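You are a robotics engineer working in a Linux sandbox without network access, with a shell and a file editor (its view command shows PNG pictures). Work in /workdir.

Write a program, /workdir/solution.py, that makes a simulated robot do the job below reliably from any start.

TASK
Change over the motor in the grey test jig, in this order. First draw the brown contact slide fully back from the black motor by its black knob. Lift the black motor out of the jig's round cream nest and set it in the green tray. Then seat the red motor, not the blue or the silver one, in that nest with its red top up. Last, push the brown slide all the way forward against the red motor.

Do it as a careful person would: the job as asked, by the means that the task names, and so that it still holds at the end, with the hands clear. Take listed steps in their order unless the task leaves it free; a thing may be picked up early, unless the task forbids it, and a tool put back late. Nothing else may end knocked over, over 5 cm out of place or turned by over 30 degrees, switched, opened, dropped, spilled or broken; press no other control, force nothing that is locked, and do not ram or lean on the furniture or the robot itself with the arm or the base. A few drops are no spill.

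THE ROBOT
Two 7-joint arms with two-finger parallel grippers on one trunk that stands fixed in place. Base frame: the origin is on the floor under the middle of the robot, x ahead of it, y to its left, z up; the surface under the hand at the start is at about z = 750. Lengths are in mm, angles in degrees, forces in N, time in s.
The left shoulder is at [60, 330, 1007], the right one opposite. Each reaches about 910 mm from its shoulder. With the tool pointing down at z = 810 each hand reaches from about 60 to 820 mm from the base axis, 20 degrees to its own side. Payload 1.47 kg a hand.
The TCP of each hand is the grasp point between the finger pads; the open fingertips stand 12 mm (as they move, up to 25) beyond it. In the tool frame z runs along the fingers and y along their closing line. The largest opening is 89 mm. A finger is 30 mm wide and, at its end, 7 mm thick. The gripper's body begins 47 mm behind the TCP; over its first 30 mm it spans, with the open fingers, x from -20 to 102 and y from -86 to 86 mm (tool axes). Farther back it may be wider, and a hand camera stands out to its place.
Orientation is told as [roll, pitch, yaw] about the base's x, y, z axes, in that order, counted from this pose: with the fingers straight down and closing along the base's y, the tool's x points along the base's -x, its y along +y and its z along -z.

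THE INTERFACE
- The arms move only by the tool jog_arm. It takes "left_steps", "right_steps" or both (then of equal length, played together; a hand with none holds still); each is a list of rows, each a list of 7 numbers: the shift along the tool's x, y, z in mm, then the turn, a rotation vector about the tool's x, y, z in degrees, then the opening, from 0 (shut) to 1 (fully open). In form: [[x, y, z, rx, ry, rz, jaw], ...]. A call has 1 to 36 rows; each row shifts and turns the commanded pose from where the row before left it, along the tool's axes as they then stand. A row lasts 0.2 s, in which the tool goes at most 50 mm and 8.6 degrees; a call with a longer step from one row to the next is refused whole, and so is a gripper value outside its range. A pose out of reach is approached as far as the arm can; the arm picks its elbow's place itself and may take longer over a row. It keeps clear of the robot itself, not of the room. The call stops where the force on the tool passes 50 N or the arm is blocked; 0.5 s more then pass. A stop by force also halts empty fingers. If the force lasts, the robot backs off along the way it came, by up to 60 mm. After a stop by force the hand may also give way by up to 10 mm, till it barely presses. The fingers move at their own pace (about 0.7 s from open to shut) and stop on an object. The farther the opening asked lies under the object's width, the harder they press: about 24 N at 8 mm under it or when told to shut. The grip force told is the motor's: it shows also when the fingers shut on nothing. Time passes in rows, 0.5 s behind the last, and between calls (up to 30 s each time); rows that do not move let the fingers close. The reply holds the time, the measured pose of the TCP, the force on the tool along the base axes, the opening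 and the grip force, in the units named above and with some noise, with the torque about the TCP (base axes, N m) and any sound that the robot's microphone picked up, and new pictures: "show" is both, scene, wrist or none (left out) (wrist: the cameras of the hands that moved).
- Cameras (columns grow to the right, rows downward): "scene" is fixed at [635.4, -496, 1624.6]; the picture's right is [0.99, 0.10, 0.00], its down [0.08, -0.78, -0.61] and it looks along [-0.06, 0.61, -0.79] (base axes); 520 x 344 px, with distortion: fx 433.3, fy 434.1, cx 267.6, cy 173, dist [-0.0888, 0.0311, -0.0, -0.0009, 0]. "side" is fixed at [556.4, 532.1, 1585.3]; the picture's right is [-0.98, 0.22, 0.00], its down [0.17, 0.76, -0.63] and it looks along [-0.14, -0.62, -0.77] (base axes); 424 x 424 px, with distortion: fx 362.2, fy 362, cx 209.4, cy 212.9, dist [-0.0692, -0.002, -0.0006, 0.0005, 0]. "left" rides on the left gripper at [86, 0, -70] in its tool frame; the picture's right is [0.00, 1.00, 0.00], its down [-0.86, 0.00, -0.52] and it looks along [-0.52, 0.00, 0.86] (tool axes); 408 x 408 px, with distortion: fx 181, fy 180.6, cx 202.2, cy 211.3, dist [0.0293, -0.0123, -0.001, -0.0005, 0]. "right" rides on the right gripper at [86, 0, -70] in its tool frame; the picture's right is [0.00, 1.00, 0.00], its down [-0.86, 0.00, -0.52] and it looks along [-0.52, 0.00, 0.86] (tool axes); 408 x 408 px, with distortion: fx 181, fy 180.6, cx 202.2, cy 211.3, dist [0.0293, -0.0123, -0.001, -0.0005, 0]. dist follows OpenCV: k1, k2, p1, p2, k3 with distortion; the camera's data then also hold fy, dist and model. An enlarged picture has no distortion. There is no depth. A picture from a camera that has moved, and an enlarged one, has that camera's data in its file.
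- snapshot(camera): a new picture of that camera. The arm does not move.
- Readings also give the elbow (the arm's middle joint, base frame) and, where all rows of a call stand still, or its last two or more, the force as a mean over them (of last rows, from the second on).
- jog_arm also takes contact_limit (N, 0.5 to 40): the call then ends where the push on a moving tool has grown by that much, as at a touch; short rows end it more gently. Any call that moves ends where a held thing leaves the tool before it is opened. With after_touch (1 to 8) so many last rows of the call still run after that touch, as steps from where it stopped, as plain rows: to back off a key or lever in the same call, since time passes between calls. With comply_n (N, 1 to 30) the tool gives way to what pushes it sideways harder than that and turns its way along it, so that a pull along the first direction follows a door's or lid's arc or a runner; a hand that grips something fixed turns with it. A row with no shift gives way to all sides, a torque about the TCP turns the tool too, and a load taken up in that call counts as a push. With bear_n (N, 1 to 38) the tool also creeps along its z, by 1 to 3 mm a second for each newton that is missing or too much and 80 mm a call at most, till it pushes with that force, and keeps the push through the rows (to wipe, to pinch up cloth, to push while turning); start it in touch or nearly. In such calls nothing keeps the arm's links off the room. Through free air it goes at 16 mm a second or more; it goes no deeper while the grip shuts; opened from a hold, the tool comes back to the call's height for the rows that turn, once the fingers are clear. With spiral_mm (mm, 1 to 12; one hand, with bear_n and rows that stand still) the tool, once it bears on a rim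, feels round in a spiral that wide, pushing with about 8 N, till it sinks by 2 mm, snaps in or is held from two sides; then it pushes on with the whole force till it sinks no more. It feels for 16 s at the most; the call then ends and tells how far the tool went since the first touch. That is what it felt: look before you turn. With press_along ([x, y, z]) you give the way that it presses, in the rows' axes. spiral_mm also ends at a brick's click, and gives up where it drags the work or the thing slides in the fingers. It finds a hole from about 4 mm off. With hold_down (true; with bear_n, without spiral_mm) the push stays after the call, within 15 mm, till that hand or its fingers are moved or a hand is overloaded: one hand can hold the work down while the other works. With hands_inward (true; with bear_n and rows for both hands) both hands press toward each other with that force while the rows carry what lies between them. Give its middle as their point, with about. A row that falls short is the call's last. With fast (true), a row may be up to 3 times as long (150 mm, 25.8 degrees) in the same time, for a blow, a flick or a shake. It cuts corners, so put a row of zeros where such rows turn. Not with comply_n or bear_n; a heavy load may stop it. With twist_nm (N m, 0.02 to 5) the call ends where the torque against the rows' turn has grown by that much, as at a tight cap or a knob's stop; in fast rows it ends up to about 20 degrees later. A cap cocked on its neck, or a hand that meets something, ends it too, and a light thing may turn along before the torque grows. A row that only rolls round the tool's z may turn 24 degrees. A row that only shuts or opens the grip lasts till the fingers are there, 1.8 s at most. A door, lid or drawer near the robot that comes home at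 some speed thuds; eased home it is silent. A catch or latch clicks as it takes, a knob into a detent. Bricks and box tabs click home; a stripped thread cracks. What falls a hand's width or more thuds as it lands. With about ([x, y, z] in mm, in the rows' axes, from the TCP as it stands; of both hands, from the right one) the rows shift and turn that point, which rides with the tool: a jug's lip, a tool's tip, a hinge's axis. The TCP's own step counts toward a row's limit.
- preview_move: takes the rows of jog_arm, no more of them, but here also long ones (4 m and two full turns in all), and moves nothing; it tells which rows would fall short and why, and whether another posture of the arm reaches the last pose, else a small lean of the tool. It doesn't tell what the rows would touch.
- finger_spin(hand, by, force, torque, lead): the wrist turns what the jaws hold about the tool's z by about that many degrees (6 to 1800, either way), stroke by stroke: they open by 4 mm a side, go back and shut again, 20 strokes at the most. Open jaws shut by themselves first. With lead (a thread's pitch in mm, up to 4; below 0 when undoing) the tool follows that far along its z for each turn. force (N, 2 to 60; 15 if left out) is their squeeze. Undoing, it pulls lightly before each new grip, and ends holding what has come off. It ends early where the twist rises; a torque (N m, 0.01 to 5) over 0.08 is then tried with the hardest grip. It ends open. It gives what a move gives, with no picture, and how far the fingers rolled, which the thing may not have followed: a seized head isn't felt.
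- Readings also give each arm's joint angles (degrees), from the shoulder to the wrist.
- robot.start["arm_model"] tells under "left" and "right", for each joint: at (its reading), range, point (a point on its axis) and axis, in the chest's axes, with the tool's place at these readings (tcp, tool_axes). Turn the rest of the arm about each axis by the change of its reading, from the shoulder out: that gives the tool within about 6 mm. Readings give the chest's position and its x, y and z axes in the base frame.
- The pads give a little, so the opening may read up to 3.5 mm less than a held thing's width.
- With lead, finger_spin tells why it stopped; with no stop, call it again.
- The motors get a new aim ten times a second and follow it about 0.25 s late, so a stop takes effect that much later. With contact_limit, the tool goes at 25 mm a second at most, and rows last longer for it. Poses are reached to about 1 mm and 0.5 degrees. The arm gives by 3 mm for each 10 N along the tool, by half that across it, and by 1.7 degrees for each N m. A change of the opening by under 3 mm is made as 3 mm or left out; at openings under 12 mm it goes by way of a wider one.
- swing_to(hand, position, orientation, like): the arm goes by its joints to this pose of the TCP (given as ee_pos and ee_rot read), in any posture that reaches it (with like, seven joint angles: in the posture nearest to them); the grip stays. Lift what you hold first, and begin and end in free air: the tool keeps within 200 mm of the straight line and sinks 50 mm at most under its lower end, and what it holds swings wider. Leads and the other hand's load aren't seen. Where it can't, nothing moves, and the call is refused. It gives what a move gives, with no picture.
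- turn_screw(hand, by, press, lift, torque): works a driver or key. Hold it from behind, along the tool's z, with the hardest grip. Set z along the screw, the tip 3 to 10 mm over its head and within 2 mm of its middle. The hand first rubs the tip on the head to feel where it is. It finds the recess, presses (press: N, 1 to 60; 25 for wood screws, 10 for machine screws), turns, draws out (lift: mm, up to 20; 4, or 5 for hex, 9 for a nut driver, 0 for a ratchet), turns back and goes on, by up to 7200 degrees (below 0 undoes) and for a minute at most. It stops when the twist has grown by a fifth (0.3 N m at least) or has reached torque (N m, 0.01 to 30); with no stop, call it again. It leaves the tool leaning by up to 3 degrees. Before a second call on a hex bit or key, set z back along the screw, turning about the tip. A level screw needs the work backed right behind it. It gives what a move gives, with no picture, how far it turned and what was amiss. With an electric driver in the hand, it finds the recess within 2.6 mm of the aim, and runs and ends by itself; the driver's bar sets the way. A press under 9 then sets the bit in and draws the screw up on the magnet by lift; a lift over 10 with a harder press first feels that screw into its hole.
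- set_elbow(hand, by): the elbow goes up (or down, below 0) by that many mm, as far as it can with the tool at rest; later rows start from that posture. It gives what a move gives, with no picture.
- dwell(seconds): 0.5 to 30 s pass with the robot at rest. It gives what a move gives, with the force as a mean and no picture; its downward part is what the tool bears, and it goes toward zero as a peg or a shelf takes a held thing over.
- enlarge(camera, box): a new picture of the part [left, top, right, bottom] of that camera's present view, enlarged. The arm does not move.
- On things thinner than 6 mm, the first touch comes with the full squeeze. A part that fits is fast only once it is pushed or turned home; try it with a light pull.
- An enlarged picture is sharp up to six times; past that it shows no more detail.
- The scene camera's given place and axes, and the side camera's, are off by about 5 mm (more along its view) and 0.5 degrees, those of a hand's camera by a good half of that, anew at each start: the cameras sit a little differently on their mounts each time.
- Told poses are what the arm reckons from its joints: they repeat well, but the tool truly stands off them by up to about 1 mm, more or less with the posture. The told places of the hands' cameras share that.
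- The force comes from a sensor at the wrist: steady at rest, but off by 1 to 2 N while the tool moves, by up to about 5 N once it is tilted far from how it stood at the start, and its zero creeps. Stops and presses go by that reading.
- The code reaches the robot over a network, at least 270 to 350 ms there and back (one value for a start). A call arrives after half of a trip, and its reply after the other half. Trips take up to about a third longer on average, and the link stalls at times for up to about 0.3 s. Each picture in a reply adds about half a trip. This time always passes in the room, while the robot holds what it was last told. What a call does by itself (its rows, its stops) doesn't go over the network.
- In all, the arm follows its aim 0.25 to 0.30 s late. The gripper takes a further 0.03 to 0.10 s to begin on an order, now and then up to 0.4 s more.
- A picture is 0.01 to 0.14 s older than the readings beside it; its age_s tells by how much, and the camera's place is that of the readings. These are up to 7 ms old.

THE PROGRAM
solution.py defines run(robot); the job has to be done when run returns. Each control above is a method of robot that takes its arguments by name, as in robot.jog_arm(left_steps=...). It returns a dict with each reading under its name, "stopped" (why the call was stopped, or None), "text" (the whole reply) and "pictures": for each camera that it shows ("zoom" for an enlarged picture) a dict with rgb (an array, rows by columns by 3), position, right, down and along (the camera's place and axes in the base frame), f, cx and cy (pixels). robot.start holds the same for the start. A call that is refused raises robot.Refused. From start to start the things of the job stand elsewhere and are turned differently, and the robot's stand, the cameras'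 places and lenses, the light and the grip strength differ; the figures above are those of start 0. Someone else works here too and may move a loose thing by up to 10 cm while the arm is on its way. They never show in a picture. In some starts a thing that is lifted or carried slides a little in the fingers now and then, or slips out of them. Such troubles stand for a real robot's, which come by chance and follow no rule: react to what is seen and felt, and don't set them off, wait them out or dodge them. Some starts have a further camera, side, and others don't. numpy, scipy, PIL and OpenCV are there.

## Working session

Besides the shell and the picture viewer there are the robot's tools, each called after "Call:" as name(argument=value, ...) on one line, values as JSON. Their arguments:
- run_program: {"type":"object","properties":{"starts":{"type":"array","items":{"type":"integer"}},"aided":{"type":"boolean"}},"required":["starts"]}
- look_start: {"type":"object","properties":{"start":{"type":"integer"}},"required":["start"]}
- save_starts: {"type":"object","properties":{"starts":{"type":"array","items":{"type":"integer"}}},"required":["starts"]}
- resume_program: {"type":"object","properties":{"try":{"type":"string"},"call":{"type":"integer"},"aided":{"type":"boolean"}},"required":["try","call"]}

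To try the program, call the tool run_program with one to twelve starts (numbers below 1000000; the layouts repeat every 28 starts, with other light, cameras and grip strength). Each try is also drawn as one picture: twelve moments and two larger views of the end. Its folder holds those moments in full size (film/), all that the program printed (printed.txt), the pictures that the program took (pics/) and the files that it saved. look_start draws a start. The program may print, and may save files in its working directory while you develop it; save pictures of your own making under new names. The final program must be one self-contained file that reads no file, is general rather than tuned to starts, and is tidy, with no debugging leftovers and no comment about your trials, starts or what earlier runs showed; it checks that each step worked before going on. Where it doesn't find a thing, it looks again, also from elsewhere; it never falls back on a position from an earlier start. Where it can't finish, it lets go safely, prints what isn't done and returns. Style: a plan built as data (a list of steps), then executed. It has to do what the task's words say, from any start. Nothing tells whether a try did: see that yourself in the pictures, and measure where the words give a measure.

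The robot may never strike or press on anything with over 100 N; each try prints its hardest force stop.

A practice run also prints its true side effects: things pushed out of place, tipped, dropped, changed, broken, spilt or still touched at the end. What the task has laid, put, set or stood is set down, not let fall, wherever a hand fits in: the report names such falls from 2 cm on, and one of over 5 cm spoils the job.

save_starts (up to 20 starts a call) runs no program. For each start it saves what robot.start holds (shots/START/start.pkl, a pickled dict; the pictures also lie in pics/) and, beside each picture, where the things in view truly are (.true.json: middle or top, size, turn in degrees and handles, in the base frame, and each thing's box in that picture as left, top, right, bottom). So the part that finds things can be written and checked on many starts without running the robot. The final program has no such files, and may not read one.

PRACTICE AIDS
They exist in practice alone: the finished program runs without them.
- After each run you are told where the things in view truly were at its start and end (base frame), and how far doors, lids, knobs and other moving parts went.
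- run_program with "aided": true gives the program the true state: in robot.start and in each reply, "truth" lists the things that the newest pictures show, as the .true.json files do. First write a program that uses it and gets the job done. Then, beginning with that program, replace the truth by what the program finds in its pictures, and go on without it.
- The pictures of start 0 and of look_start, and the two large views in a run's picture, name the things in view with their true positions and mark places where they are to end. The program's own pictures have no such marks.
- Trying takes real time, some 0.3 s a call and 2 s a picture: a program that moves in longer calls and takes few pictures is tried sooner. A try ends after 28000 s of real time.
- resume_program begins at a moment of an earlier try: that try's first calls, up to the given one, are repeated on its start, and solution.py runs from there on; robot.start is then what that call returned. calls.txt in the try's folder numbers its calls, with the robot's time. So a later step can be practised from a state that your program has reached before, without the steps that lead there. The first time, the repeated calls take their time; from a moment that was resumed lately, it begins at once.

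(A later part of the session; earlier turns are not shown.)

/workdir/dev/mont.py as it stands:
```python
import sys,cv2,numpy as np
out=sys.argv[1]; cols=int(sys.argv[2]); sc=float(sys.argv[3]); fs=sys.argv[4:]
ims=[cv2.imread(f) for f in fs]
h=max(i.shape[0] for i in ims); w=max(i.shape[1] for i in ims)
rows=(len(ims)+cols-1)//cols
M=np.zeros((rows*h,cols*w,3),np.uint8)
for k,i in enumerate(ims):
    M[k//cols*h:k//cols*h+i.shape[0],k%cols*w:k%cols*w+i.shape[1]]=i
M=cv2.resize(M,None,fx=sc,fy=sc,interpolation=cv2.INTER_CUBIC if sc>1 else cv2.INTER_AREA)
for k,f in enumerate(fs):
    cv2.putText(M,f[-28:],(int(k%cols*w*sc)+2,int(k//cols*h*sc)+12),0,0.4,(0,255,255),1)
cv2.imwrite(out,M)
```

View /workdir/dev/m.png

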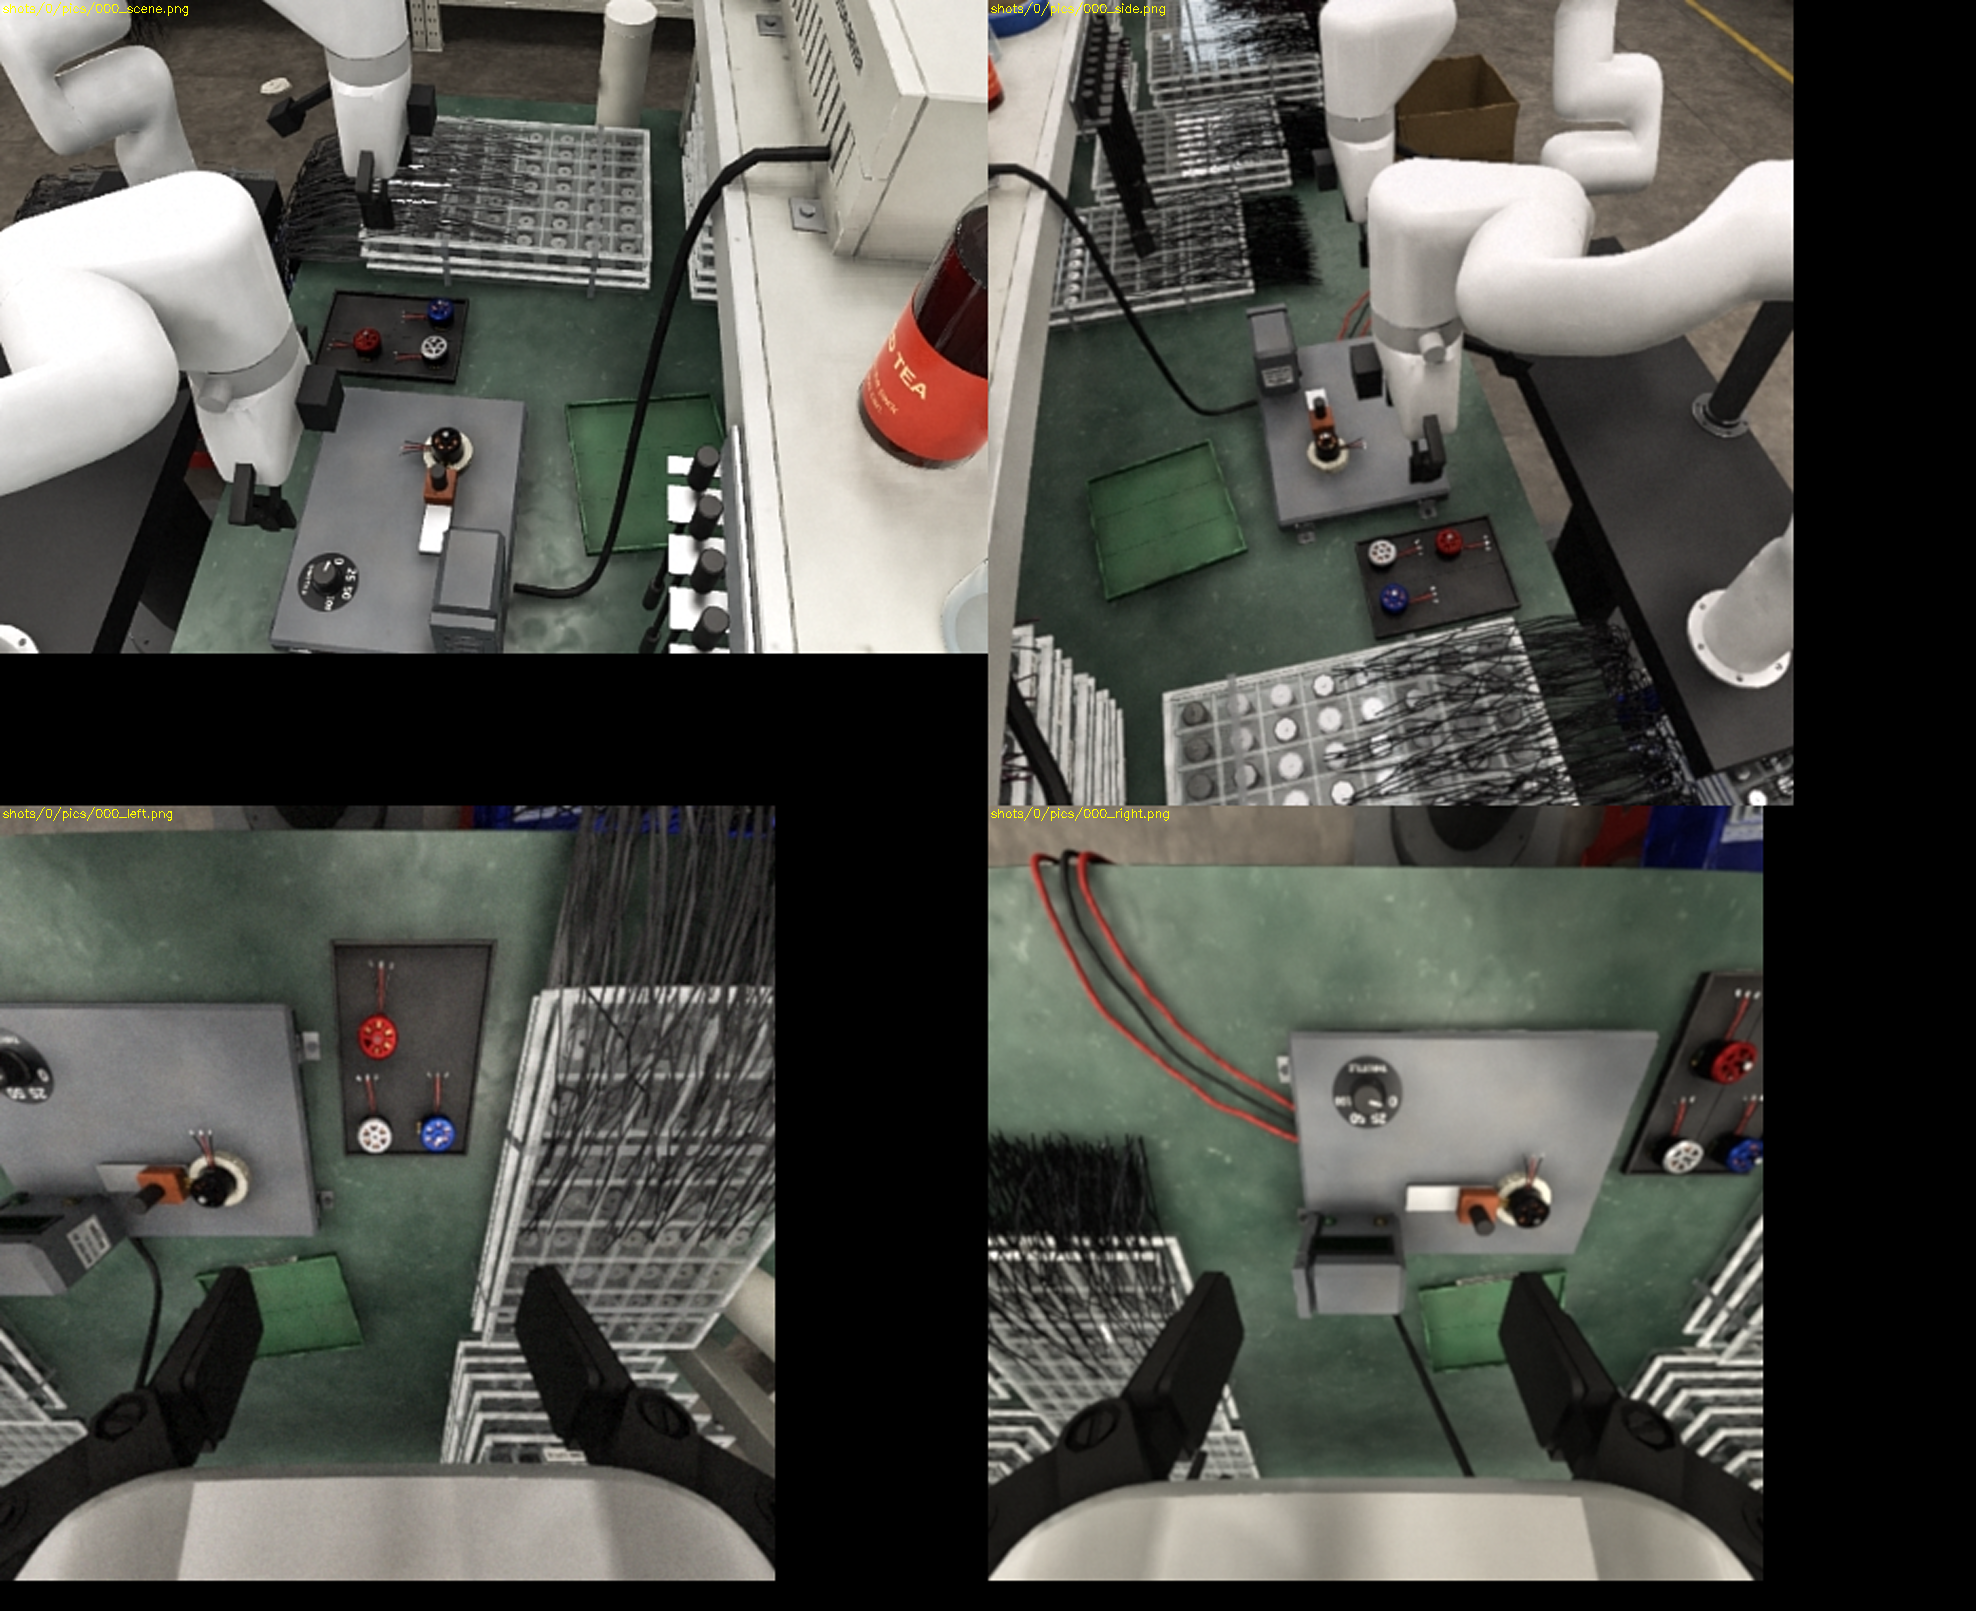

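View /workdir/dev/m2.png

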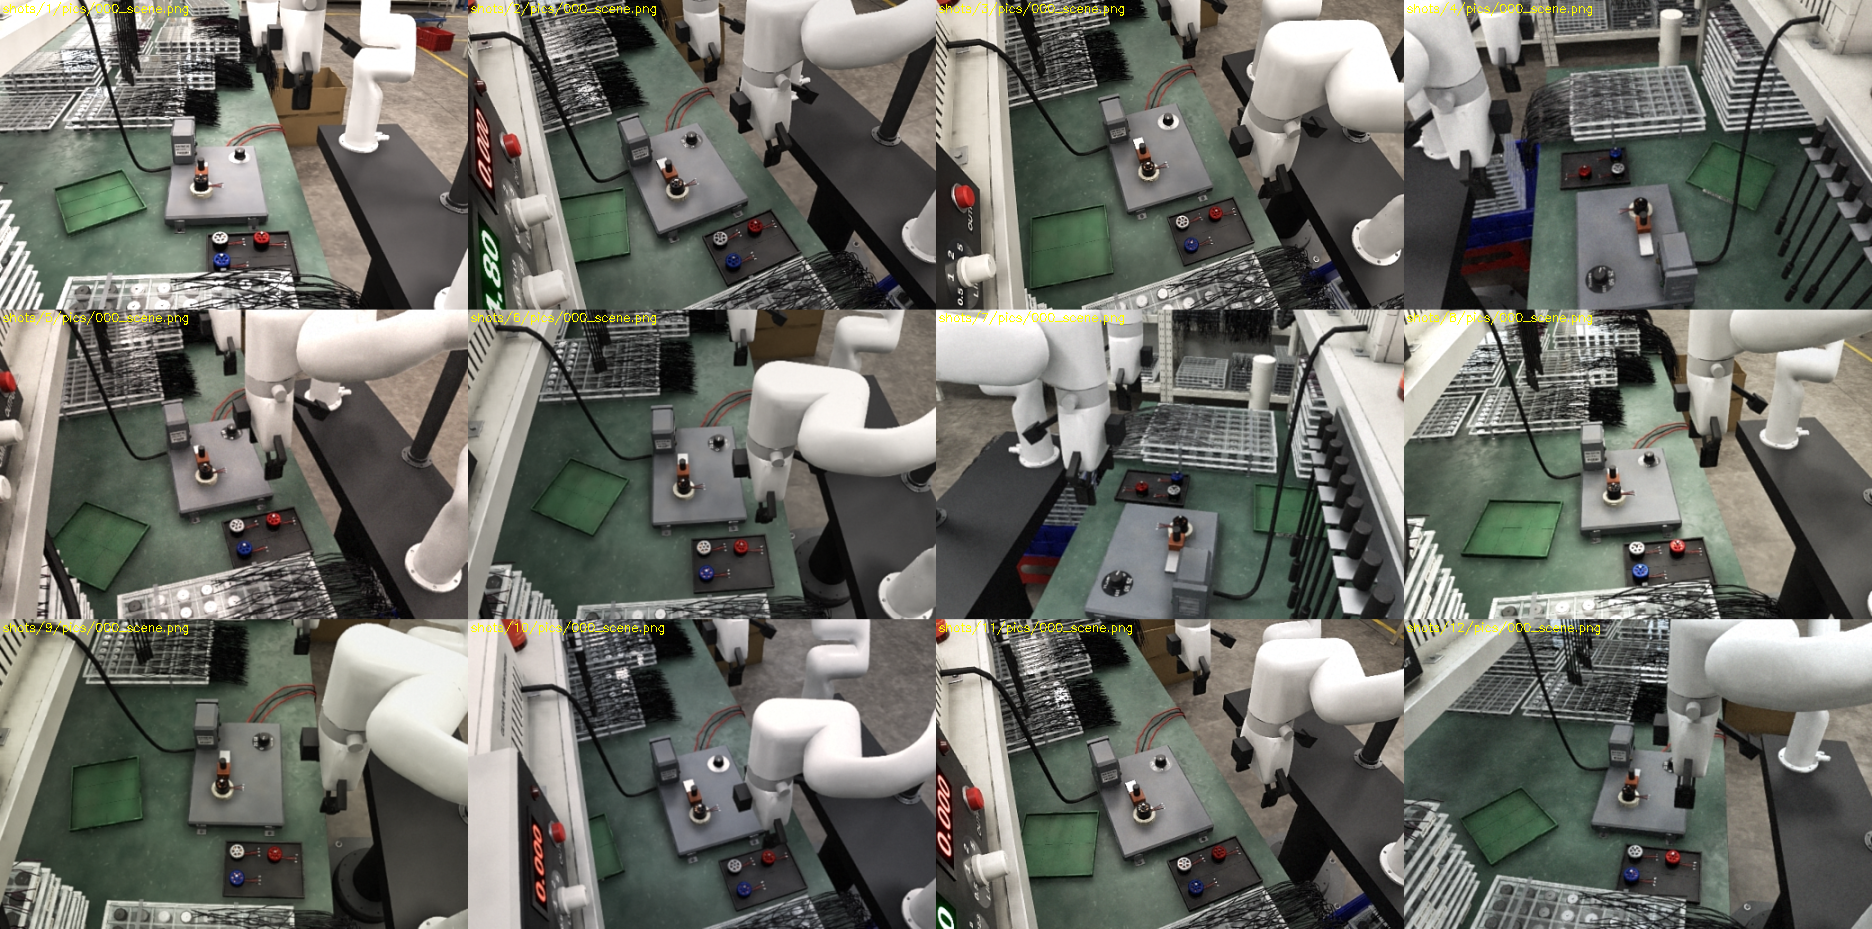

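Call:
save_starts(starts=[16,17,18,19,20,21,22,23,24,25,26,27,28,29,30,31,32,33,34,35])

```text
shots/16: start.pkl, pics/000_scene.true.json, pics/000_right.true.json, pics/000_left.true.json, pics/000_side.true.json
shots/17: start.pkl, pics/000_scene.true.json, pics/000_right.true.json, pics/000_left.true.json, pics/000_side.true.json
shots/18: start.pkl, pics/000_scene.true.json, pics/000_right.true.json, pics/000_left.true.json, pics/000_side.true.json
shots/19: start.pkl, pics/000_scene.true.json, pics/000_right.true.json, pics/000_left.true.json, pics/000_side.true.json
shots/20: start.pkl, pics/000_scene.true.json, pics/000_right.true.json, pics/000_left.true.json, pics/000_side.true.json
shots/21: start.pkl, pics/000_scene.true.json, pics/000_right.true.json, pics/000_left.true.json, pics/000_side.true.json
shots/22: start.pkl, pics/000_scene.true.json, pics/000_right.true.json, pics/000_left.true.json, pics/000_side.true.json
shots/23: start.pkl, pics/000_scene.true.json, pics/000_right.true.json, pics/000_left.true.json, pics/000_side.true.json
shots/24: start.pkl, pics/000_scene.true.json, pics/000_right.true.json, pics/000_left.true.json, pics/000_side.true.json
shots/25: start.pkl, pics/000_scene.true.json, pics/000_right.true.json, pics/000_left.true.json, pics/000_side.true.json
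shots/26: start.pkl, pics/000_scene.true.json, pics/000_right.true.json, pics/000_left.true.json, pics/000_side.true.json
shots/27: start.pkl, pics/000_scene.true.json, pics/000_right.true.json, pics/000_left.true.json, pics/000_side.true.json
shots/28: start.pkl, pics/000_scene.true.json, pics/000_right.true.json, pics/000_left.true.json, pics/000_side.true.json
shots/29: start.pkl, pics/000_scene.true.json, pics/000_right.true.json, pics/000_left.true.json, pics/000_side.true.json
shots/30: start.pkl, pics/000_scene.true.json, pics/000_right.true.json, pics/000_left.true.json, pics/000_side.true.json
shots/31: start.pkl, pics/000_scene.true.json, pics/000_right.true.json, pics/000_left.true.json, pics/000_side.true.json
shots/32: start.pkl, pics/000_scene.true.json, pics/000_right.true.json, pics/000_left.true.json, pics/000_side.true.json
shots/33: start.pkl, pics/000_scene.true.json, pics/000_right.true.json, pics/000_left.true.json, pics/000_side.true.json
shots/34: start.pkl, pics/000_scene.true.json, pics/000_right.true.json, pics/000_left.true.json, pics/000_side.true.json
shots/35: start.pkl, pics/000_scene.true.json, pics/000_right.true.json, pics/000_left.true.json, pics/000_side.true.json
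```

Call:
look_start(start=4)

```text
clock: 0.0
left_ee_pos: [370.0, 128.2, 1097.0]
left_ee_rot: [0.0, 0.0, 0.0]
left_force: [0.0, 0.0, 0.0]
left_moment: [0.0, 0.0, 0.0]
left_finger_gap: 88.9
left_finger_force: 0.1
left_joint angles: [60.9, -22.7, -21.9, 116.1, -8.3, 85.2, -138.8]
left_elbow: [44.1, 399.0, 1295.9]
right_ee_pos: [360.4, -152.7, 1103.5]
right_ee_rot: [-0.1, 0.1, 0.1]
right_force: [0.0, 0.0, 0.0]
right_moment: [0.0, 0.0, 0.0]
right_finger_gap: 88.9
right_finger_force: 0.0
right_joint angles: [65.1, -28.0, -25.6, 117.9, -11.7, 87.8, -137.4]
right_elbow: [39.9, -425.8, 1287.8]
chest position: [0.0, 0.0, 1007.1]
chest axes: [[1.0, 0.0, 0.0], [0.0, 1.0, 0.0], [0.0, 0.0, 1.0]]
pictures: runs/003_start4/pics/000_scene.png, runs/003_start4/pics/000_right.png, runs/003_start4/pics/000_left.png, runs/003_start4/pics/000_side.png
```

```bash
cd /workdir; cat > dev/summ2.py <<'E'
import pickle,json,glob,sys
import numpy as np
for d in sorted(glob.glob('shots/*'),key=lambda s:int(s.split('/')[1])):
    s=pickle.load(open(d+'/start.pkl','rb'))
    th={}
    for f in glob.glob(d+'/pics/*.true.json'):
        for t in json.load(open(f))['things']:
            th[(t['name'],tuple(t.get('centre',t.get('top'))))]=t
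    nest=[t for k,t in th.items() if 'nest' in k[0]][0]
    tr=[t for k,t in th.items() if k[0]=='tested motor tray'][0]
    n=np.array(nest['top'])
    rot=sorted([tuple((np.array(k[1])-n).astype(int).tolist()) for k in th if 'rotor' in k[0]])
    oth=set((k[0],tuple((np.array(k[1])-n*[1,1,0]).astype(int).tolist()),str(t.get('size'))) for k,t in th.items() if not any(w in k[0] for w in ['rotor','nutless','spare','clip','run test','tested']))
    print(d,nest['top'],nest['yaw'],'tray',tr['top'],tr['yaw'],(np.array(tr['top'])-n)[:2],rot,s['pictures']['scene']['position'].round(),'side' in s['pictures'],oth)
E
python dev/summ2.py;python dev/mont.py dev/m2.png 4 1.1 shots/{1,2,3,4,5,6,7,8,9,10,11,12}/pics/000_side.png
```

```text
shots/0 [515.0, -30.0, 797.0] -90.0 tray [755.0, -6.0, 754.0] -79.0 [240.  24.] [(-130, 163, -23), (-43, 222, -23), (-41, 159, -23), (0, 0, 20)] [ 635. -496. 1625.] True set()
shots/1 [565.0, -30.0, 797.0] -90.0 tray [828.0, -52.0, 754.0] 117.0 [263. -22.] [(-130, 163, -23), (-43, 222, -23), (-41, 159, -23), (0, 0, 20)] [ 534.  743. 1365.] True set()
shots/2 [565.0, -30.0, 797.0] -90.0 tray [792.0, -50.0, 754.0] 77.0 [227. -20.] [(-130, 163, -23), (-43, 222, -23), (-41, 159, -23), (0, 0, 20)] [ 741.  562. 1552.] True set()
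shots/3 [565.0, -30.0, 797.0] -90.0 tray [807.0, 90.0, 754.0] 174.0 [242. 120.] [(-130, 163, -23), (-43, 222, -23), (-41, 159, -23), (0, 0, 20)] [ 650.  476. 1615.] True set()
shots/4 [615.0, -30.0, 797.0] -90.0 tray [885.0, 92.0, 754.0] -38.0 [270. 122.] [(-130, 163, -23), (-43, 222, -23), (-41, 159, -23), (0, 0, 20)] [ 544. -592. 1543.] True set()
shots/5 [515.0, -30.0, 797.0] -90.0 tray [808.0, 78.0, 754.0] -37.0 [293. 108.] [(-130, 163, -23), (-43, 222, -23), (-41, 159, -23), (0, 0, 20)] [ 596.  652. 1528.] True set()
shots/6 [565.0, 20.0, 797.0] -90.0 tray [846.0, -9.0, 754.0] -26.0 [281. -29.] [(-130, 163, -23), (-43, 222, -23), (-41, 159, -23), (0, 0, 20)] [ 543.  563. 1618.] True set()
shots/7 [565.0, 20.0, 797.0] -90.0 tray [835.0, 175.0, 754.0] 0.0 [270. 155.] [(-130, 163, -23), (-43, 222, -23), (-41, 159, -23), (0, 0, 20)] [ 656. -615. 1434.] True set()
shots/8 [615.0, -30.0, 797.0] -90.0 tray [858.0, 10.0, 754.0] -8.0 [243.  40.] [(-130, 163, -23), (-43, 222, -23), (-41, 159, -23), (0, 0, 20)] [ 614.  701. 1426.] True {('motor tray pack', (-57, 430, 715), '[280.0, 584.0, 268.0]')}
shots/9 [565.0, -30.0, 797.0] -90.0 tray [881.0, -36.0, 754.0] 102.0 [316.  -6.] [(-130, 163, -23), (-43, 222, -23), (-41, 159, -23), (0, 0, 20)] [ 494.  465. 1667.] True set()
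shots/10 [515.0, -80.0, 797.0] -90.0 tray [846.0, -83.0, 754.0] -174.0 [331.  -3.] [(-130, 163, -23), (-43, 222, -23), (-41, 159, -23), (0, 0, 20)] [ 660.  448. 1673.] True set()
shots/11 [615.0, -30.0, 797.0] -90.0 tray [841.0, -58.0, 754.0] -20.0 [226. -28.] [(-130, 163, -23), (-43, 222, -23), (-41, 159, -23), (0, 0, 20)] [ 755.  537. 1589.] True {('motor tray pack', (-57, 430, 715), '[280.0, 584.0, 268.0]')}
shots/12 [565.0, -30.0, 797.0] -90.0 tray [873.0, 67.0, 754.0] -40.0 [308.  97.] [(-130, 163, -23), (-43, 222, -23), (-41, 159, -23)] [ 430.  655. 1482.] True set()
shots/13 [615.0, -30.0, 797.0] -90.0 tray [874.0, 25.0, 754.0] -107.0 [259.  55.] [(-130, 163, -23), (-43, 222, -23), (-41, 159, -23), (0, 0, 20)] [ 549.  721. 1400.] True set()
shots/14 [515.0, -30.0, 797.0] -90.0 tray [807.0, 90.0, 754.0] 106.0 [292. 120.] [(-130, 163, -23), (-43, 222, -23), (-41, 159, -23), (0, 0, 20)] [ 326. 1032. 1575.] True set()
shots/15 [565.0, -30.0, 797.0] -90.0 tray [855.0, 29.0, 754.0] 142.0 [290.  59.] [(-130, 163, -23), (-43, 222, -23), (-41, 159, -23), (0, 0, 20)] [  390. -1080.  1523.] True set()
shots/16 [615.0, -30.0, 797.0] -90.0 tray [865.0, 116.0, 754.0] -89.0 [250. 146.] [(-130, 163, -23), (-43, 222, -23), (-41, 159, -23), (0, 0, 20)] [ 585. -590. 1506.] True {('motor tray pack', (-57, 430, 715), '[280.0, 584.0, 268.0]')}
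shots/17 [515.0, 20.0, 797.0] -90.0 tray [857.0, 44.0, 754.0] 73.0 [342.  24.] [(-130, 163, -23), (-43, 222, -23), (-41, 159, -23), (0, 0, 20)] [ 354. -759. 1358.] True set()
shots/18 [615.0, -30.0, 797.0] -90.0 tray [841.0, -31.0, 754.0] -58.0 [226.  -1.] [(-130, 163, -23), (-43, 222, -23), (-41, 159, -23), (0, 0, 20)] [ 622.  684. 1460.] True set()
shots/19 [565.0, -30.0, 797.0] -90.0 tray [815.0, 72.0, 754.0] 98.0 [250. 102.] [(-130, 163, -23), (-43, 222, -23), (-41, 159, -23), (0, 0, 20)] [ 485.  653. 1470.] True set()
shots/20 [615.0, -30.0, 797.0] -90.0 tray [840.0, -53.0, 754.0] 36.0 [225. -23.] [(-130, 163, -23), (-43, 222, -23), (-41, 159, -23), (0, 0, 20)] [ 560.  591. 1525.] True set()
shots/21 [565.0, -30.0, 797.0] -90.0 tray [795.0, 33.0, 754.0] 42.0 [230.  63.] [(-130, 163, -23), (-43, 222, -23), (-41, 159, -23), (0, 0, 20)] [ 680.  586. 1521.] True set()
shots/22 [515.0, -30.0, 797.0] -90.0 tray [793.0, 45.0, 754.0] -101.0 [278.  75.] [(-130, 163, -23), (-43, 222, -23), (-41, 159, -23), (0, 0, 20)] [ 250.  640. 1417.] True set()
shots/23 [565.0, -30.0, 797.0] -90.0 tray [819.0, -50.0, 754.0] 158.0 [254. -20.] [(-130, 163, -23)] [ 496.  598. 1512.] True set()
shots/24 [615.0, -30.0, 797.0] -90.0 tray [850.0, 45.0, 754.0] 1.0 [235.  75.] [(-130, 163, -23), (-43, 222, -23), (-41, 159, -23), (0, 0, 20)] [ 661.  679. 1425.] True set()
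shots/25 [565.0, -30.0, 797.0] -90.0 tray [817.0, -18.0, 754.0] -96.0 [252.  12.] [(-130, 163, -23), (-43, 222, -23), (-41, 159, -23), (0, 0, 20)] [ 520.  748. 1367.] True {('motor tray pack', (-57, 430, 715), '[280.0, 584.0, 268.0]')}
shots/26 [565.0, -30.0, 797.0] -90.0 tray [792.0, -18.0, 754.0] -90.0 [227.  12.] [(-130, 163, -23), (-43, 222, -23), (-41, 159, -23), (0, 0, 20)] [ 715.  679. 1424.] True {('motor tray pack', (-57, 430, 715), '[280.0, 584.0, 268.0]')}
shots/27 [565.0, -30.0, 797.0] -90.0 tray [864.0, 42.0, 754.0] -135.0 [299.  72.] [(-130, 163, -23), (-43, 222, -23), (-41, 159, -23), (0, 0, 20)] [ 552.  569. 1615.] True set()
shots/28 [515.0, -30.0, 797.0] -90.0 tray [755.0, -6.0, 754.0] -79.0 [240.  24.] [(-130, 163, -23), (-43, 222, -23), (-41, 159, -23), (0, 0, 20)] [ 446.  702. 1903.] True set()
shots/29 [565.0, -30.0, 797.0] -90.0 tray [828.0, -52.0, 754.0] 117.0 [263. -22.] [(-130, 163, -23), (-43, 222, -23), (-41, 159, -23), (0, 0, 20)] [ 604. -695. 1539.] True set()
shots/30 [565.0, -30.0, 797.0] -90.0 tray [792.0, -50.0, 754.0] 77.0 [227. -20.] [(-130, 163, -23), (-43, 222, -23), (-41, 159, -23), (0, 0, 20)] [ 570.  489. 1644.] True set()
shots/31 [565.0, -30.0, 797.0] -90.0 tray [807.0, 90.0, 754.0] 174.0 [242. 120.] [(-130, 163, -23), (-43, 222, -23), (-41, 159, -23), (0, 0, 20)] [ 694.  467. 1619.] True {('motor tray pack', (-57, 430, 715), '[280.0, 584.0, 268.0]')}
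shots/32 [615.0, -30.0, 797.0] -90.0 tray [885.0, 92.0, 754.0] -39.0 [270. 122.] [(-130, 163, -23), (-43, 222, -23), (-41, 159, -23), (0, 0, 20)] [ 629.  700. 1476.] True {('motor tray pack', (-57, 430, 715), '[280.0, 584.0, 268.0]')}
shots/33 [515.0, -30.0, 797.0] -90.0 tray [808.0, 78.0, 754.0] -37.0 [293. 108.] [(-130, 163, -23), (-43, 222, -23), (-41, 159, -23), (0, 0, 20)] [ 611.  634. 1560.] True set()
shots/34 [565.0, 20.0, 797.0] -90.0 tray [846.0, -9.0, 754.0] -26.0 [281. -29.] [(-130, 163, -23), (-43, 222, -23), (-41, 159, -23), (0, 0, 20)] [ 492.  608. 1608.] True set()
shots/35 [565.0, 20.0, 797.0] -90.0 tray [835.0, 175.0, 754.0] 0.0 [270. 155.] [(-130, 163, -23), (-43, 222, -23), (-41, 159, -23), (0, 0, 20)] [ 704.  528. 1637.] True {('motor tray pack', (-57, 430, 715), '[280.0, 584.0, 268.0]')}
```

View /workdir/dev/m2.png

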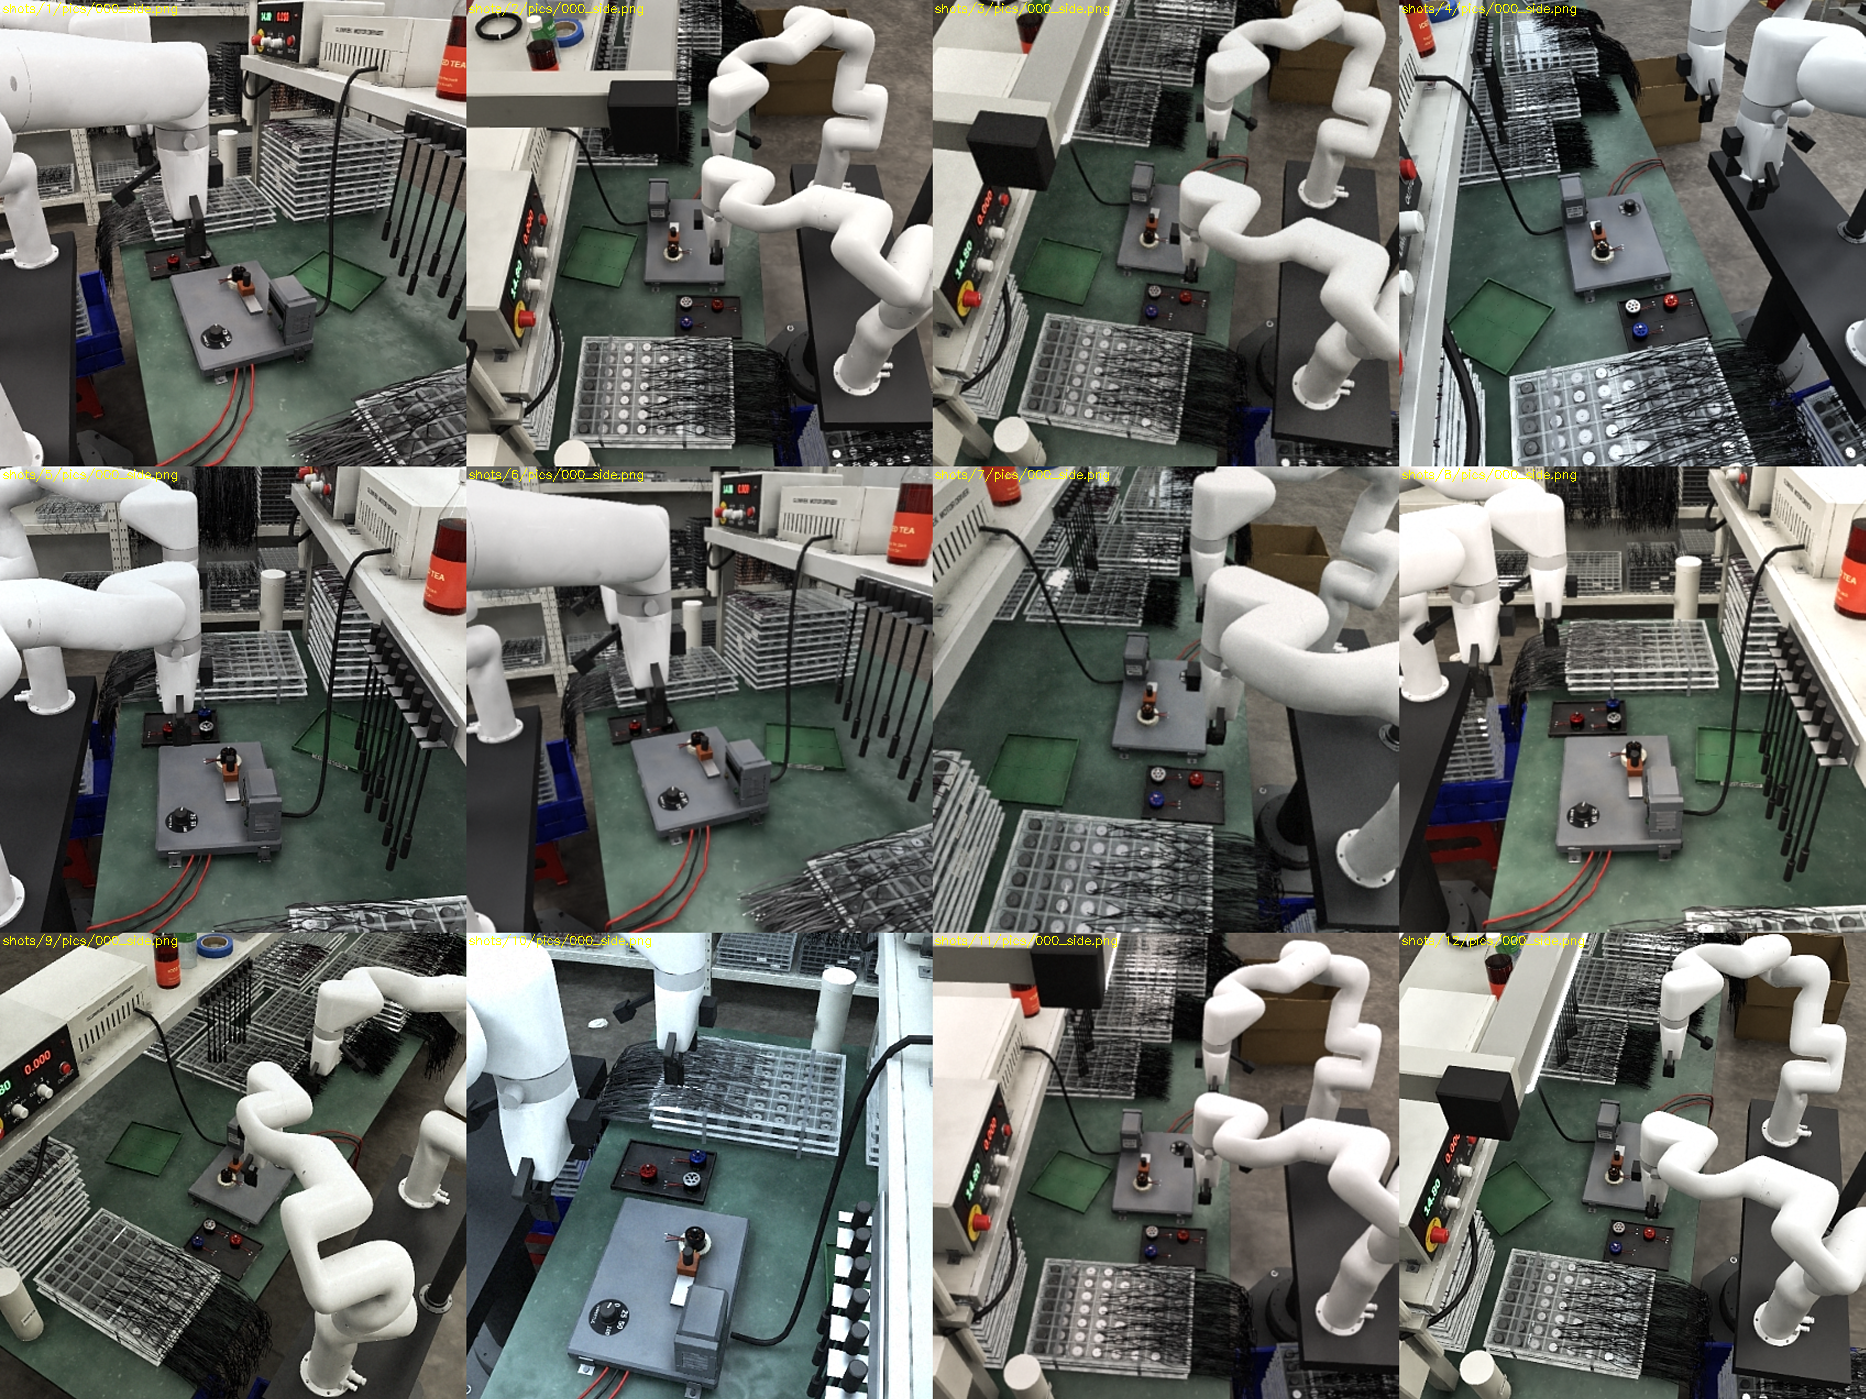

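```bash
cd /workdir; cat > dev/lib.py <<'E'
import numpy as np, cv2, pickle
from scipy.spatial.transform import Rotation as Rot
R0=np.diag([-1.,1.,-1.])
def rot_of(rpy): return Rot.from_euler('xyz',rpy,degrees=True).as_matrix()@R0
def rpy_of(R): return Rot.from_matrix(R@R0.T).as_euler('xyz',degrees=True)
def ori(yaw,tilt=0):
    # tilt>0: fingers point toward the camera's side
    return rot_of([0,tilt,yaw])
class Arm:
    def __init__(s,robot,hand,st):
        s.r=robot; s.h=hand; s.st=st; s.jaw=min(1,s.st['last'][hand+'_finger_gap']/88.9)
    @property
    def pos(s): return np.array(s.st['last'][s.h+'_ee_pos'])
    @property
    def R(s): return rot_of(s.st['last'][s.h+'_ee_rot'])
    def rows(s,way,step=35,turn=8):
        p,R=s.pos,s.R; rows=[]
        for q,Q in way:
            q=p if q is None else np.array(q,float); Q=R if Q is None else Q
            rv=Rot.from_matrix(R.T@Q).as_rotvec()
            n=int(max(1,np.ceil(np.linalg.norm(q-p)/step),np.ceil(np.degrees(np.linalg.norm(rv))/turn)))
            for i in range(n):
                rows.append([*(R.T@(q-p)/n),*np.degrees(rv/n),s.jaw]); R=R@Rot.from_rotvec(rv/n).as_matrix()
            p=q
        return [[float(v) for v in r] for r in rows]
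    def play(s,rows,tag='',**k):
        for i in range(0,len(rows),36):
            r=s.r.jog_arm(**{s.h+'_steps':rows[i:i+36]},**k); s.st['last']=r
            if r['stopped']: break
        h=s.h
        print(tag,h,'t',r['clock'],r[h+'_ee_pos'],r[h+'_ee_rot'],'F',r[h+'_force'],'gap',r[h+'_finger_gap'],r[h+'_finger_force'],'J',r[h+'_joint angles'],'stop',r['stopped'])
        return r
    def go(s,q=None,Q=None,step=35,turn=8,tag='',**k): return s.play(s.rows([(q,Q)],step,turn),tag,**k)
    def grip(s,mm,**k):
        s.jaw=mm/88.9
        return s.play([[0,0,0,0,0,0,s.jaw]],'grip',**k)
def things(r,name): return [t for t in (r['truth']['things'] if isinstance(r['truth'],dict) else r['truth']) if name in t['name']]
E
cat > dev/e1.py <<'E'
def run(robot):
    st={'last':robot.start}; L=Arm(robot,'left',st); Rr=Arm(robot,'right',st)
    n=np.array(things(robot.start,'nest')[0]['top'])
    Rr.go([330,-380,1050])
    robot.snapshot(camera='scene'); robot.snapshot(camera='side')
    r=robot.enlarge(camera='scene',box=[190,210,290,310]); print({k:(v if k!='rgb' else v.shape) for k,v in r['pictures']['zoom'].items()}); print(r['text'])
    robot.enlarge(camera='side',box=[130,160,230,260])
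    L.go(n+[-60,80,180],ori(75,10)); L.go(n+[-10,0,110],ori(145,35),show='both')
    robot.enlarge(camera='left',box=[120,120,290,290])
    L.go(n+[-10,0,75],ori(145,35),show='both')
    robot.enlarge(camera='left',box=[100,100,310,310])
    L.go(n+[-10,0,130],ori(75,0)); L.go(n+[20,0,90],ori(0,0),show='both')
    robot.enlarge(camera='left',box=[110,50,290,230])
    L.go(n+[-110,163,90],ori(0,0)); L.go(n+[-110,163,60],ori(0,0),show='both')
    r=robot.enlarge(camera='left',box=[110,50,290,230])
    print(st['last']['text'])
E
cat dev/lib.py dev/e1.py > solution.py
```

```text
(no output)
```

Call:
run_program(starts=[0], aided=true)

```text
start 0: the program ran to its end; ended at 24 s after 16 calls; force stops 0; side effects: none; picture: runs/004_start0/film.png
truly, at the start (base frame, mm): run test jig contact slide middle [515.0, -80.0, 815.0], slid to 36.0 (shut 0.0, open 36.0); nutless brushless motor middle [496.0, -30.0, 802.0], turned -90.0 degrees; tested motor tray top [755.0, -6.0, 754.0], turned -79.0 degrees; nutless brushless motor middle [366.0, 135.0, 758.0], turned -96.0 degrees; run test jig nest top [515.0, -30.0, 797.0], turned -90.0 degrees; run test jig throttle dial middle [410.0, -190.0, 798.0], turned to 0.0 degrees (shut 0.0, open 150.0); motor rotor middle [474.0, 129.0, 774.0], turned to 0.0 degrees (shut 0.0, open 360.0); motor rotor middle [385.0, 133.0, 774.0], turned to 0.0 degrees (shut 0.0, open 360.0); motor rotor middle [472.0, 192.0, 774.0], turned to 0.0 degrees (shut 0.0, open 360.0); nutless brushless motor middle [455.0, 127.0, 758.0], turned -85.0 degrees; motor rotor middle [515.0, -30.0, 817.0], turned to 0.0 degrees (shut 0.0, open 360.0); nutless brushless motor middle [453.0, 192.0, 758.0], turned -91.0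 degrees; untested motor tray middle [410.0, 162.0, 757.0], turned -90.0 degrees; spare test lead middle [717.0, -260.0, 1117.0], turned -90.0 degrees; spare test lead middle [717.0, -290.0, 1107.0], turned -90.0 degrees; spare test lead middle [717.0, -320.0, 1097.0], turned -90.0 degrees
truly, at the end (base frame, mm): run test jig contact slide middle [515.0, -80.0, 815.0], slid to 36.0 (shut 0.0, open 36.0); nutless brushless motor middle [496.0, -30.0, 802.0], turned -90.0 degrees; tested motor tray top [755.0, -6.0, 754.0], turned -79.0 degrees; nutless brushless motor middle [366.0, 135.0, 758.0], turned -96.0 degrees; run test jig nest top [515.0, -30.0, 797.0], turned -90.0 degrees; motor rotor middle [385.0, 133.0, 774.0], turned to 0.0 degrees (shut 0.0, open 360.0); untested motor tray middle [410.0, 162.0, 757.0], turned -90.0 degrees; motor rotor middle [474.0, 129.0, 774.0], turned to 0.0 degrees (shut 0.0, open 360.0); nutless brushless motor middle [455.0, 127.0, 758.0], turned -85.0 degrees; motor rotor middle [472.0, 192.0, 774.0], turned to 0.0 degrees (shut 0.0, open 360.0); nutless brushless motor middle [453.0, 192.0, 758.0], turned -91.0 degrees; motor rotor middle [515.0, -30.0, 817.0], turned to 0.0 degrees (shut 0.0, open 360.0); motor tray pack middle [458.0, 400.0, 715.0], turned -90.0 degrees; clip lead middle [332.0, -397.0, 729.0]; clip lead middle [321.0, -382.0, 726.0]; run test jig throttle dial middle [410.0, -190.0, 798.0], turned to 0.0 degrees (shut 0.0, open 150.0)
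truly, parts that move: run test jig contact slide slides from 0 (shut) to 36 (open) mm: 36 at the start, 36 to 36 on the way, 36 at the end; run test jig throttle dial turns from 0 (shut) to 150 (open) degrees: 0 at the start, 0 to 0 on the way, 0 at the end; motor rotor turns from 0 (shut) to 360 (open) degrees: 0 at the start, 0 to 0 on the way, 0 at the end; motor rotor turns from 0 (shut) to 360 (open) degrees: 0 at the start, 0 to 0 on the way, 0 at the end; motor rotor turns from 0 (shut) to 360 (open) degrees: 0 at the start, 0 to 0 on the way, 0 at the end; motor rotor turns from 0 (shut) to 360 (open) degrees: 0 at the start, 0 to 0 on the way, 0 at the end
 right t 2.9 [330.2, -379.6, 1049.8] [0.1, 0.0, -0.1] F [-0.3, 0.4, -0.1] gap 88.9 0.1 J [57.1, -61.5, -38.9, 134.9, -33.9, 98.4, -149.5] stop None
{'position': array([ 635.4, -496. , 1624.6]), 'right': array([0.995 , 0.0999, 0.    ]), 'down': array([ 0.0788, -0.7849, -0.6146]), 'along': array([-0.0614,  0.6116, -0.7888]), 'f': 1482.6, 'cx': 355.2, 'cy': -126.6, 'age_s': 0.03, 'rgb': (347, 520, 3)}
3.42 times; it has an f, cx and cy of its own
 left t 7.6 [454.8, 50.1, 977.0] [0.0, 10.0, 75.0] F [-0.3, 0.3, 0.5] gap 88.9 0.1 J [41.9, 0.2, -10.7, 116.1, 11.0, 61.3, -78.8] stop None
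 left t 10.6 [505.7, -29.9, 906.7] [-0.2, 35.1, 144.8] F [-0.7, 0.0, 0.1] gap 88.9 0.0 J [56.3, 9.4, -17.4, 133.1, -2.6, 2.9, 7.4] stop None
 left t 12.4 [504.7, -30.3, 872.8] [0.2, 35.0, 145.0] F [0.0, -0.4, 0.3] gap 88.9 0.0 J [52.1, 13.9, -12.7, 134.0, 0.2, -2.5, 5.4] stop None
 left t 16.0 [505.7, -29.8, 926.9] [0.1, 0.0, 75.0] F [0.5, 0.1, 0.6] gap 88.9 0.1 J [31.0, 21.8, 9.3, 95.4, -3.8, 63.1, -63.6] stop None
 left t 18.8 [534.6, -29.9, 886.0] [-0.2, -0.2, 0.2] F [-0.2, -0.2, 0.0] gap 88.9 0.1 J [20.4, 29.7, 20.7, 92.3, -11.6, 59.9, -135.4] stop None
 left t 21.8 [404.0, 133.3, 888.4] [0.3, 0.1, 0.3] F [0.2, -0.2, 0.4] gap 88.9 0.0 J [9.1, -8.1, 20.5, 139.0, 3.5, 48.9, -152.6] stop None
 left t 22.8 [406.1, 132.6, 856.9] [-0.2, 0.2, -0.2] F [0.2, 0.1, 0.3] gap 88.9 0.0 J [9.0, -4.0, 20.6, 141.0, 2.4, 42.8, -152.4] stop None
clock: 22.8
left_ee_pos: [406.1, 132.6, 856.9]
left_ee_rot: [-0.2, 0.2, -0.2]
left_force: [0.2, 0.1, 0.3]
left_moment: [-0.03, 0.02, -0.01]
left_finger_gap: 88.9
left_finger_force: 0.0
left_joint angles: [9.0, -4.0, 20.6, 141.0, 2.4, 42.8, -152.4]
left_elbow: [84.9, 307.0, 1302.9]
right_ee_pos: [330.8, -379.3, 1050.1]
right_ee_rot: [0.1, 0.0, 0.0]
right_force: [-0.1, 0.3, 0.1]
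right_moment: [-0.03, -0.01, -0.01]
right_finger_gap: 88.9
right_finger_force: 0.2
right_joint angles: [57.2, -61.3, -39.0, 134.8, -33.9, 98.3, -149.5]
right_elbow: [-40.9, -548.1, 1183.1]
left joints allow a turn about the tool's z of: [20.0, -330.0]
chest position: [-0.0, -0.0, 1006.9]
chest axes: [[1.0, 0.0, 0.0], [0.0, 1.0, 0.0], [0.0, 0.0, 1.0]]
```

```bash
cd /workdir; ls runs/004_start0 runs/004_start0/*/; cat runs/004_start0/calls.txt | cut -c1-200; python dev/mont.py dev/m.png 3 1.25 runs/004_start0/pics/*zoom*.png
```

```text
runs/004_start0:
calls.txt
film
film.png
pics
printed.txt
solution.py

runs/004_start0/film/:
00_0s.png
01_3s.png
02_3s.png
03_11s.png
04_11s.png
05_12s.png
06_12s.png
07_19s.png
08_19s.png
09_23s.png
10_23s.png
11_24s.png

runs/004_start0/pics/:
000_left.json
000_left.png
000_right.json
000_right.png
000_scene.json
000_scene.png
000_side.json
000_side.png
002_scene.json
002_scene.png
003_side.json
003_side.png
004_zoom.json
004_zoom.png
005_zoom.json
005_zoom.png
007_left.json
007_left.png
007_scene.json
007_scene.png
008_zoom.json
008_zoom.png
009_left.json
009_left.png
009_scene.json
009_scene.png
010_zoom.json
010_zoom.png
012_left.json
012_left.png
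012_scene.json
012_scene.png
013_zoom.json
013_zoom.png
015_left.json
015_left.png
015_scene.json
015_scene.png
016_zoom.json
016_zoom.png
1 2.9 s jog_arm
2 3.2 s snapshot
3 3.7 s snapshot
4 4.2 s enlarge
5 4.6 s enlarge
6 7.6 s jog_arm
7 10.6 s jog_arm
8 11.2 s enlarge
9 12.4 s jog_arm
10 13.0 s enlarge
11 16.0 s jog_arm
12 18.8 s jog_arm
13 19.4 s enlarge
14 21.8 s jog_arm
15 22.8 s jog_arm
16 23.4 s enlarge
```

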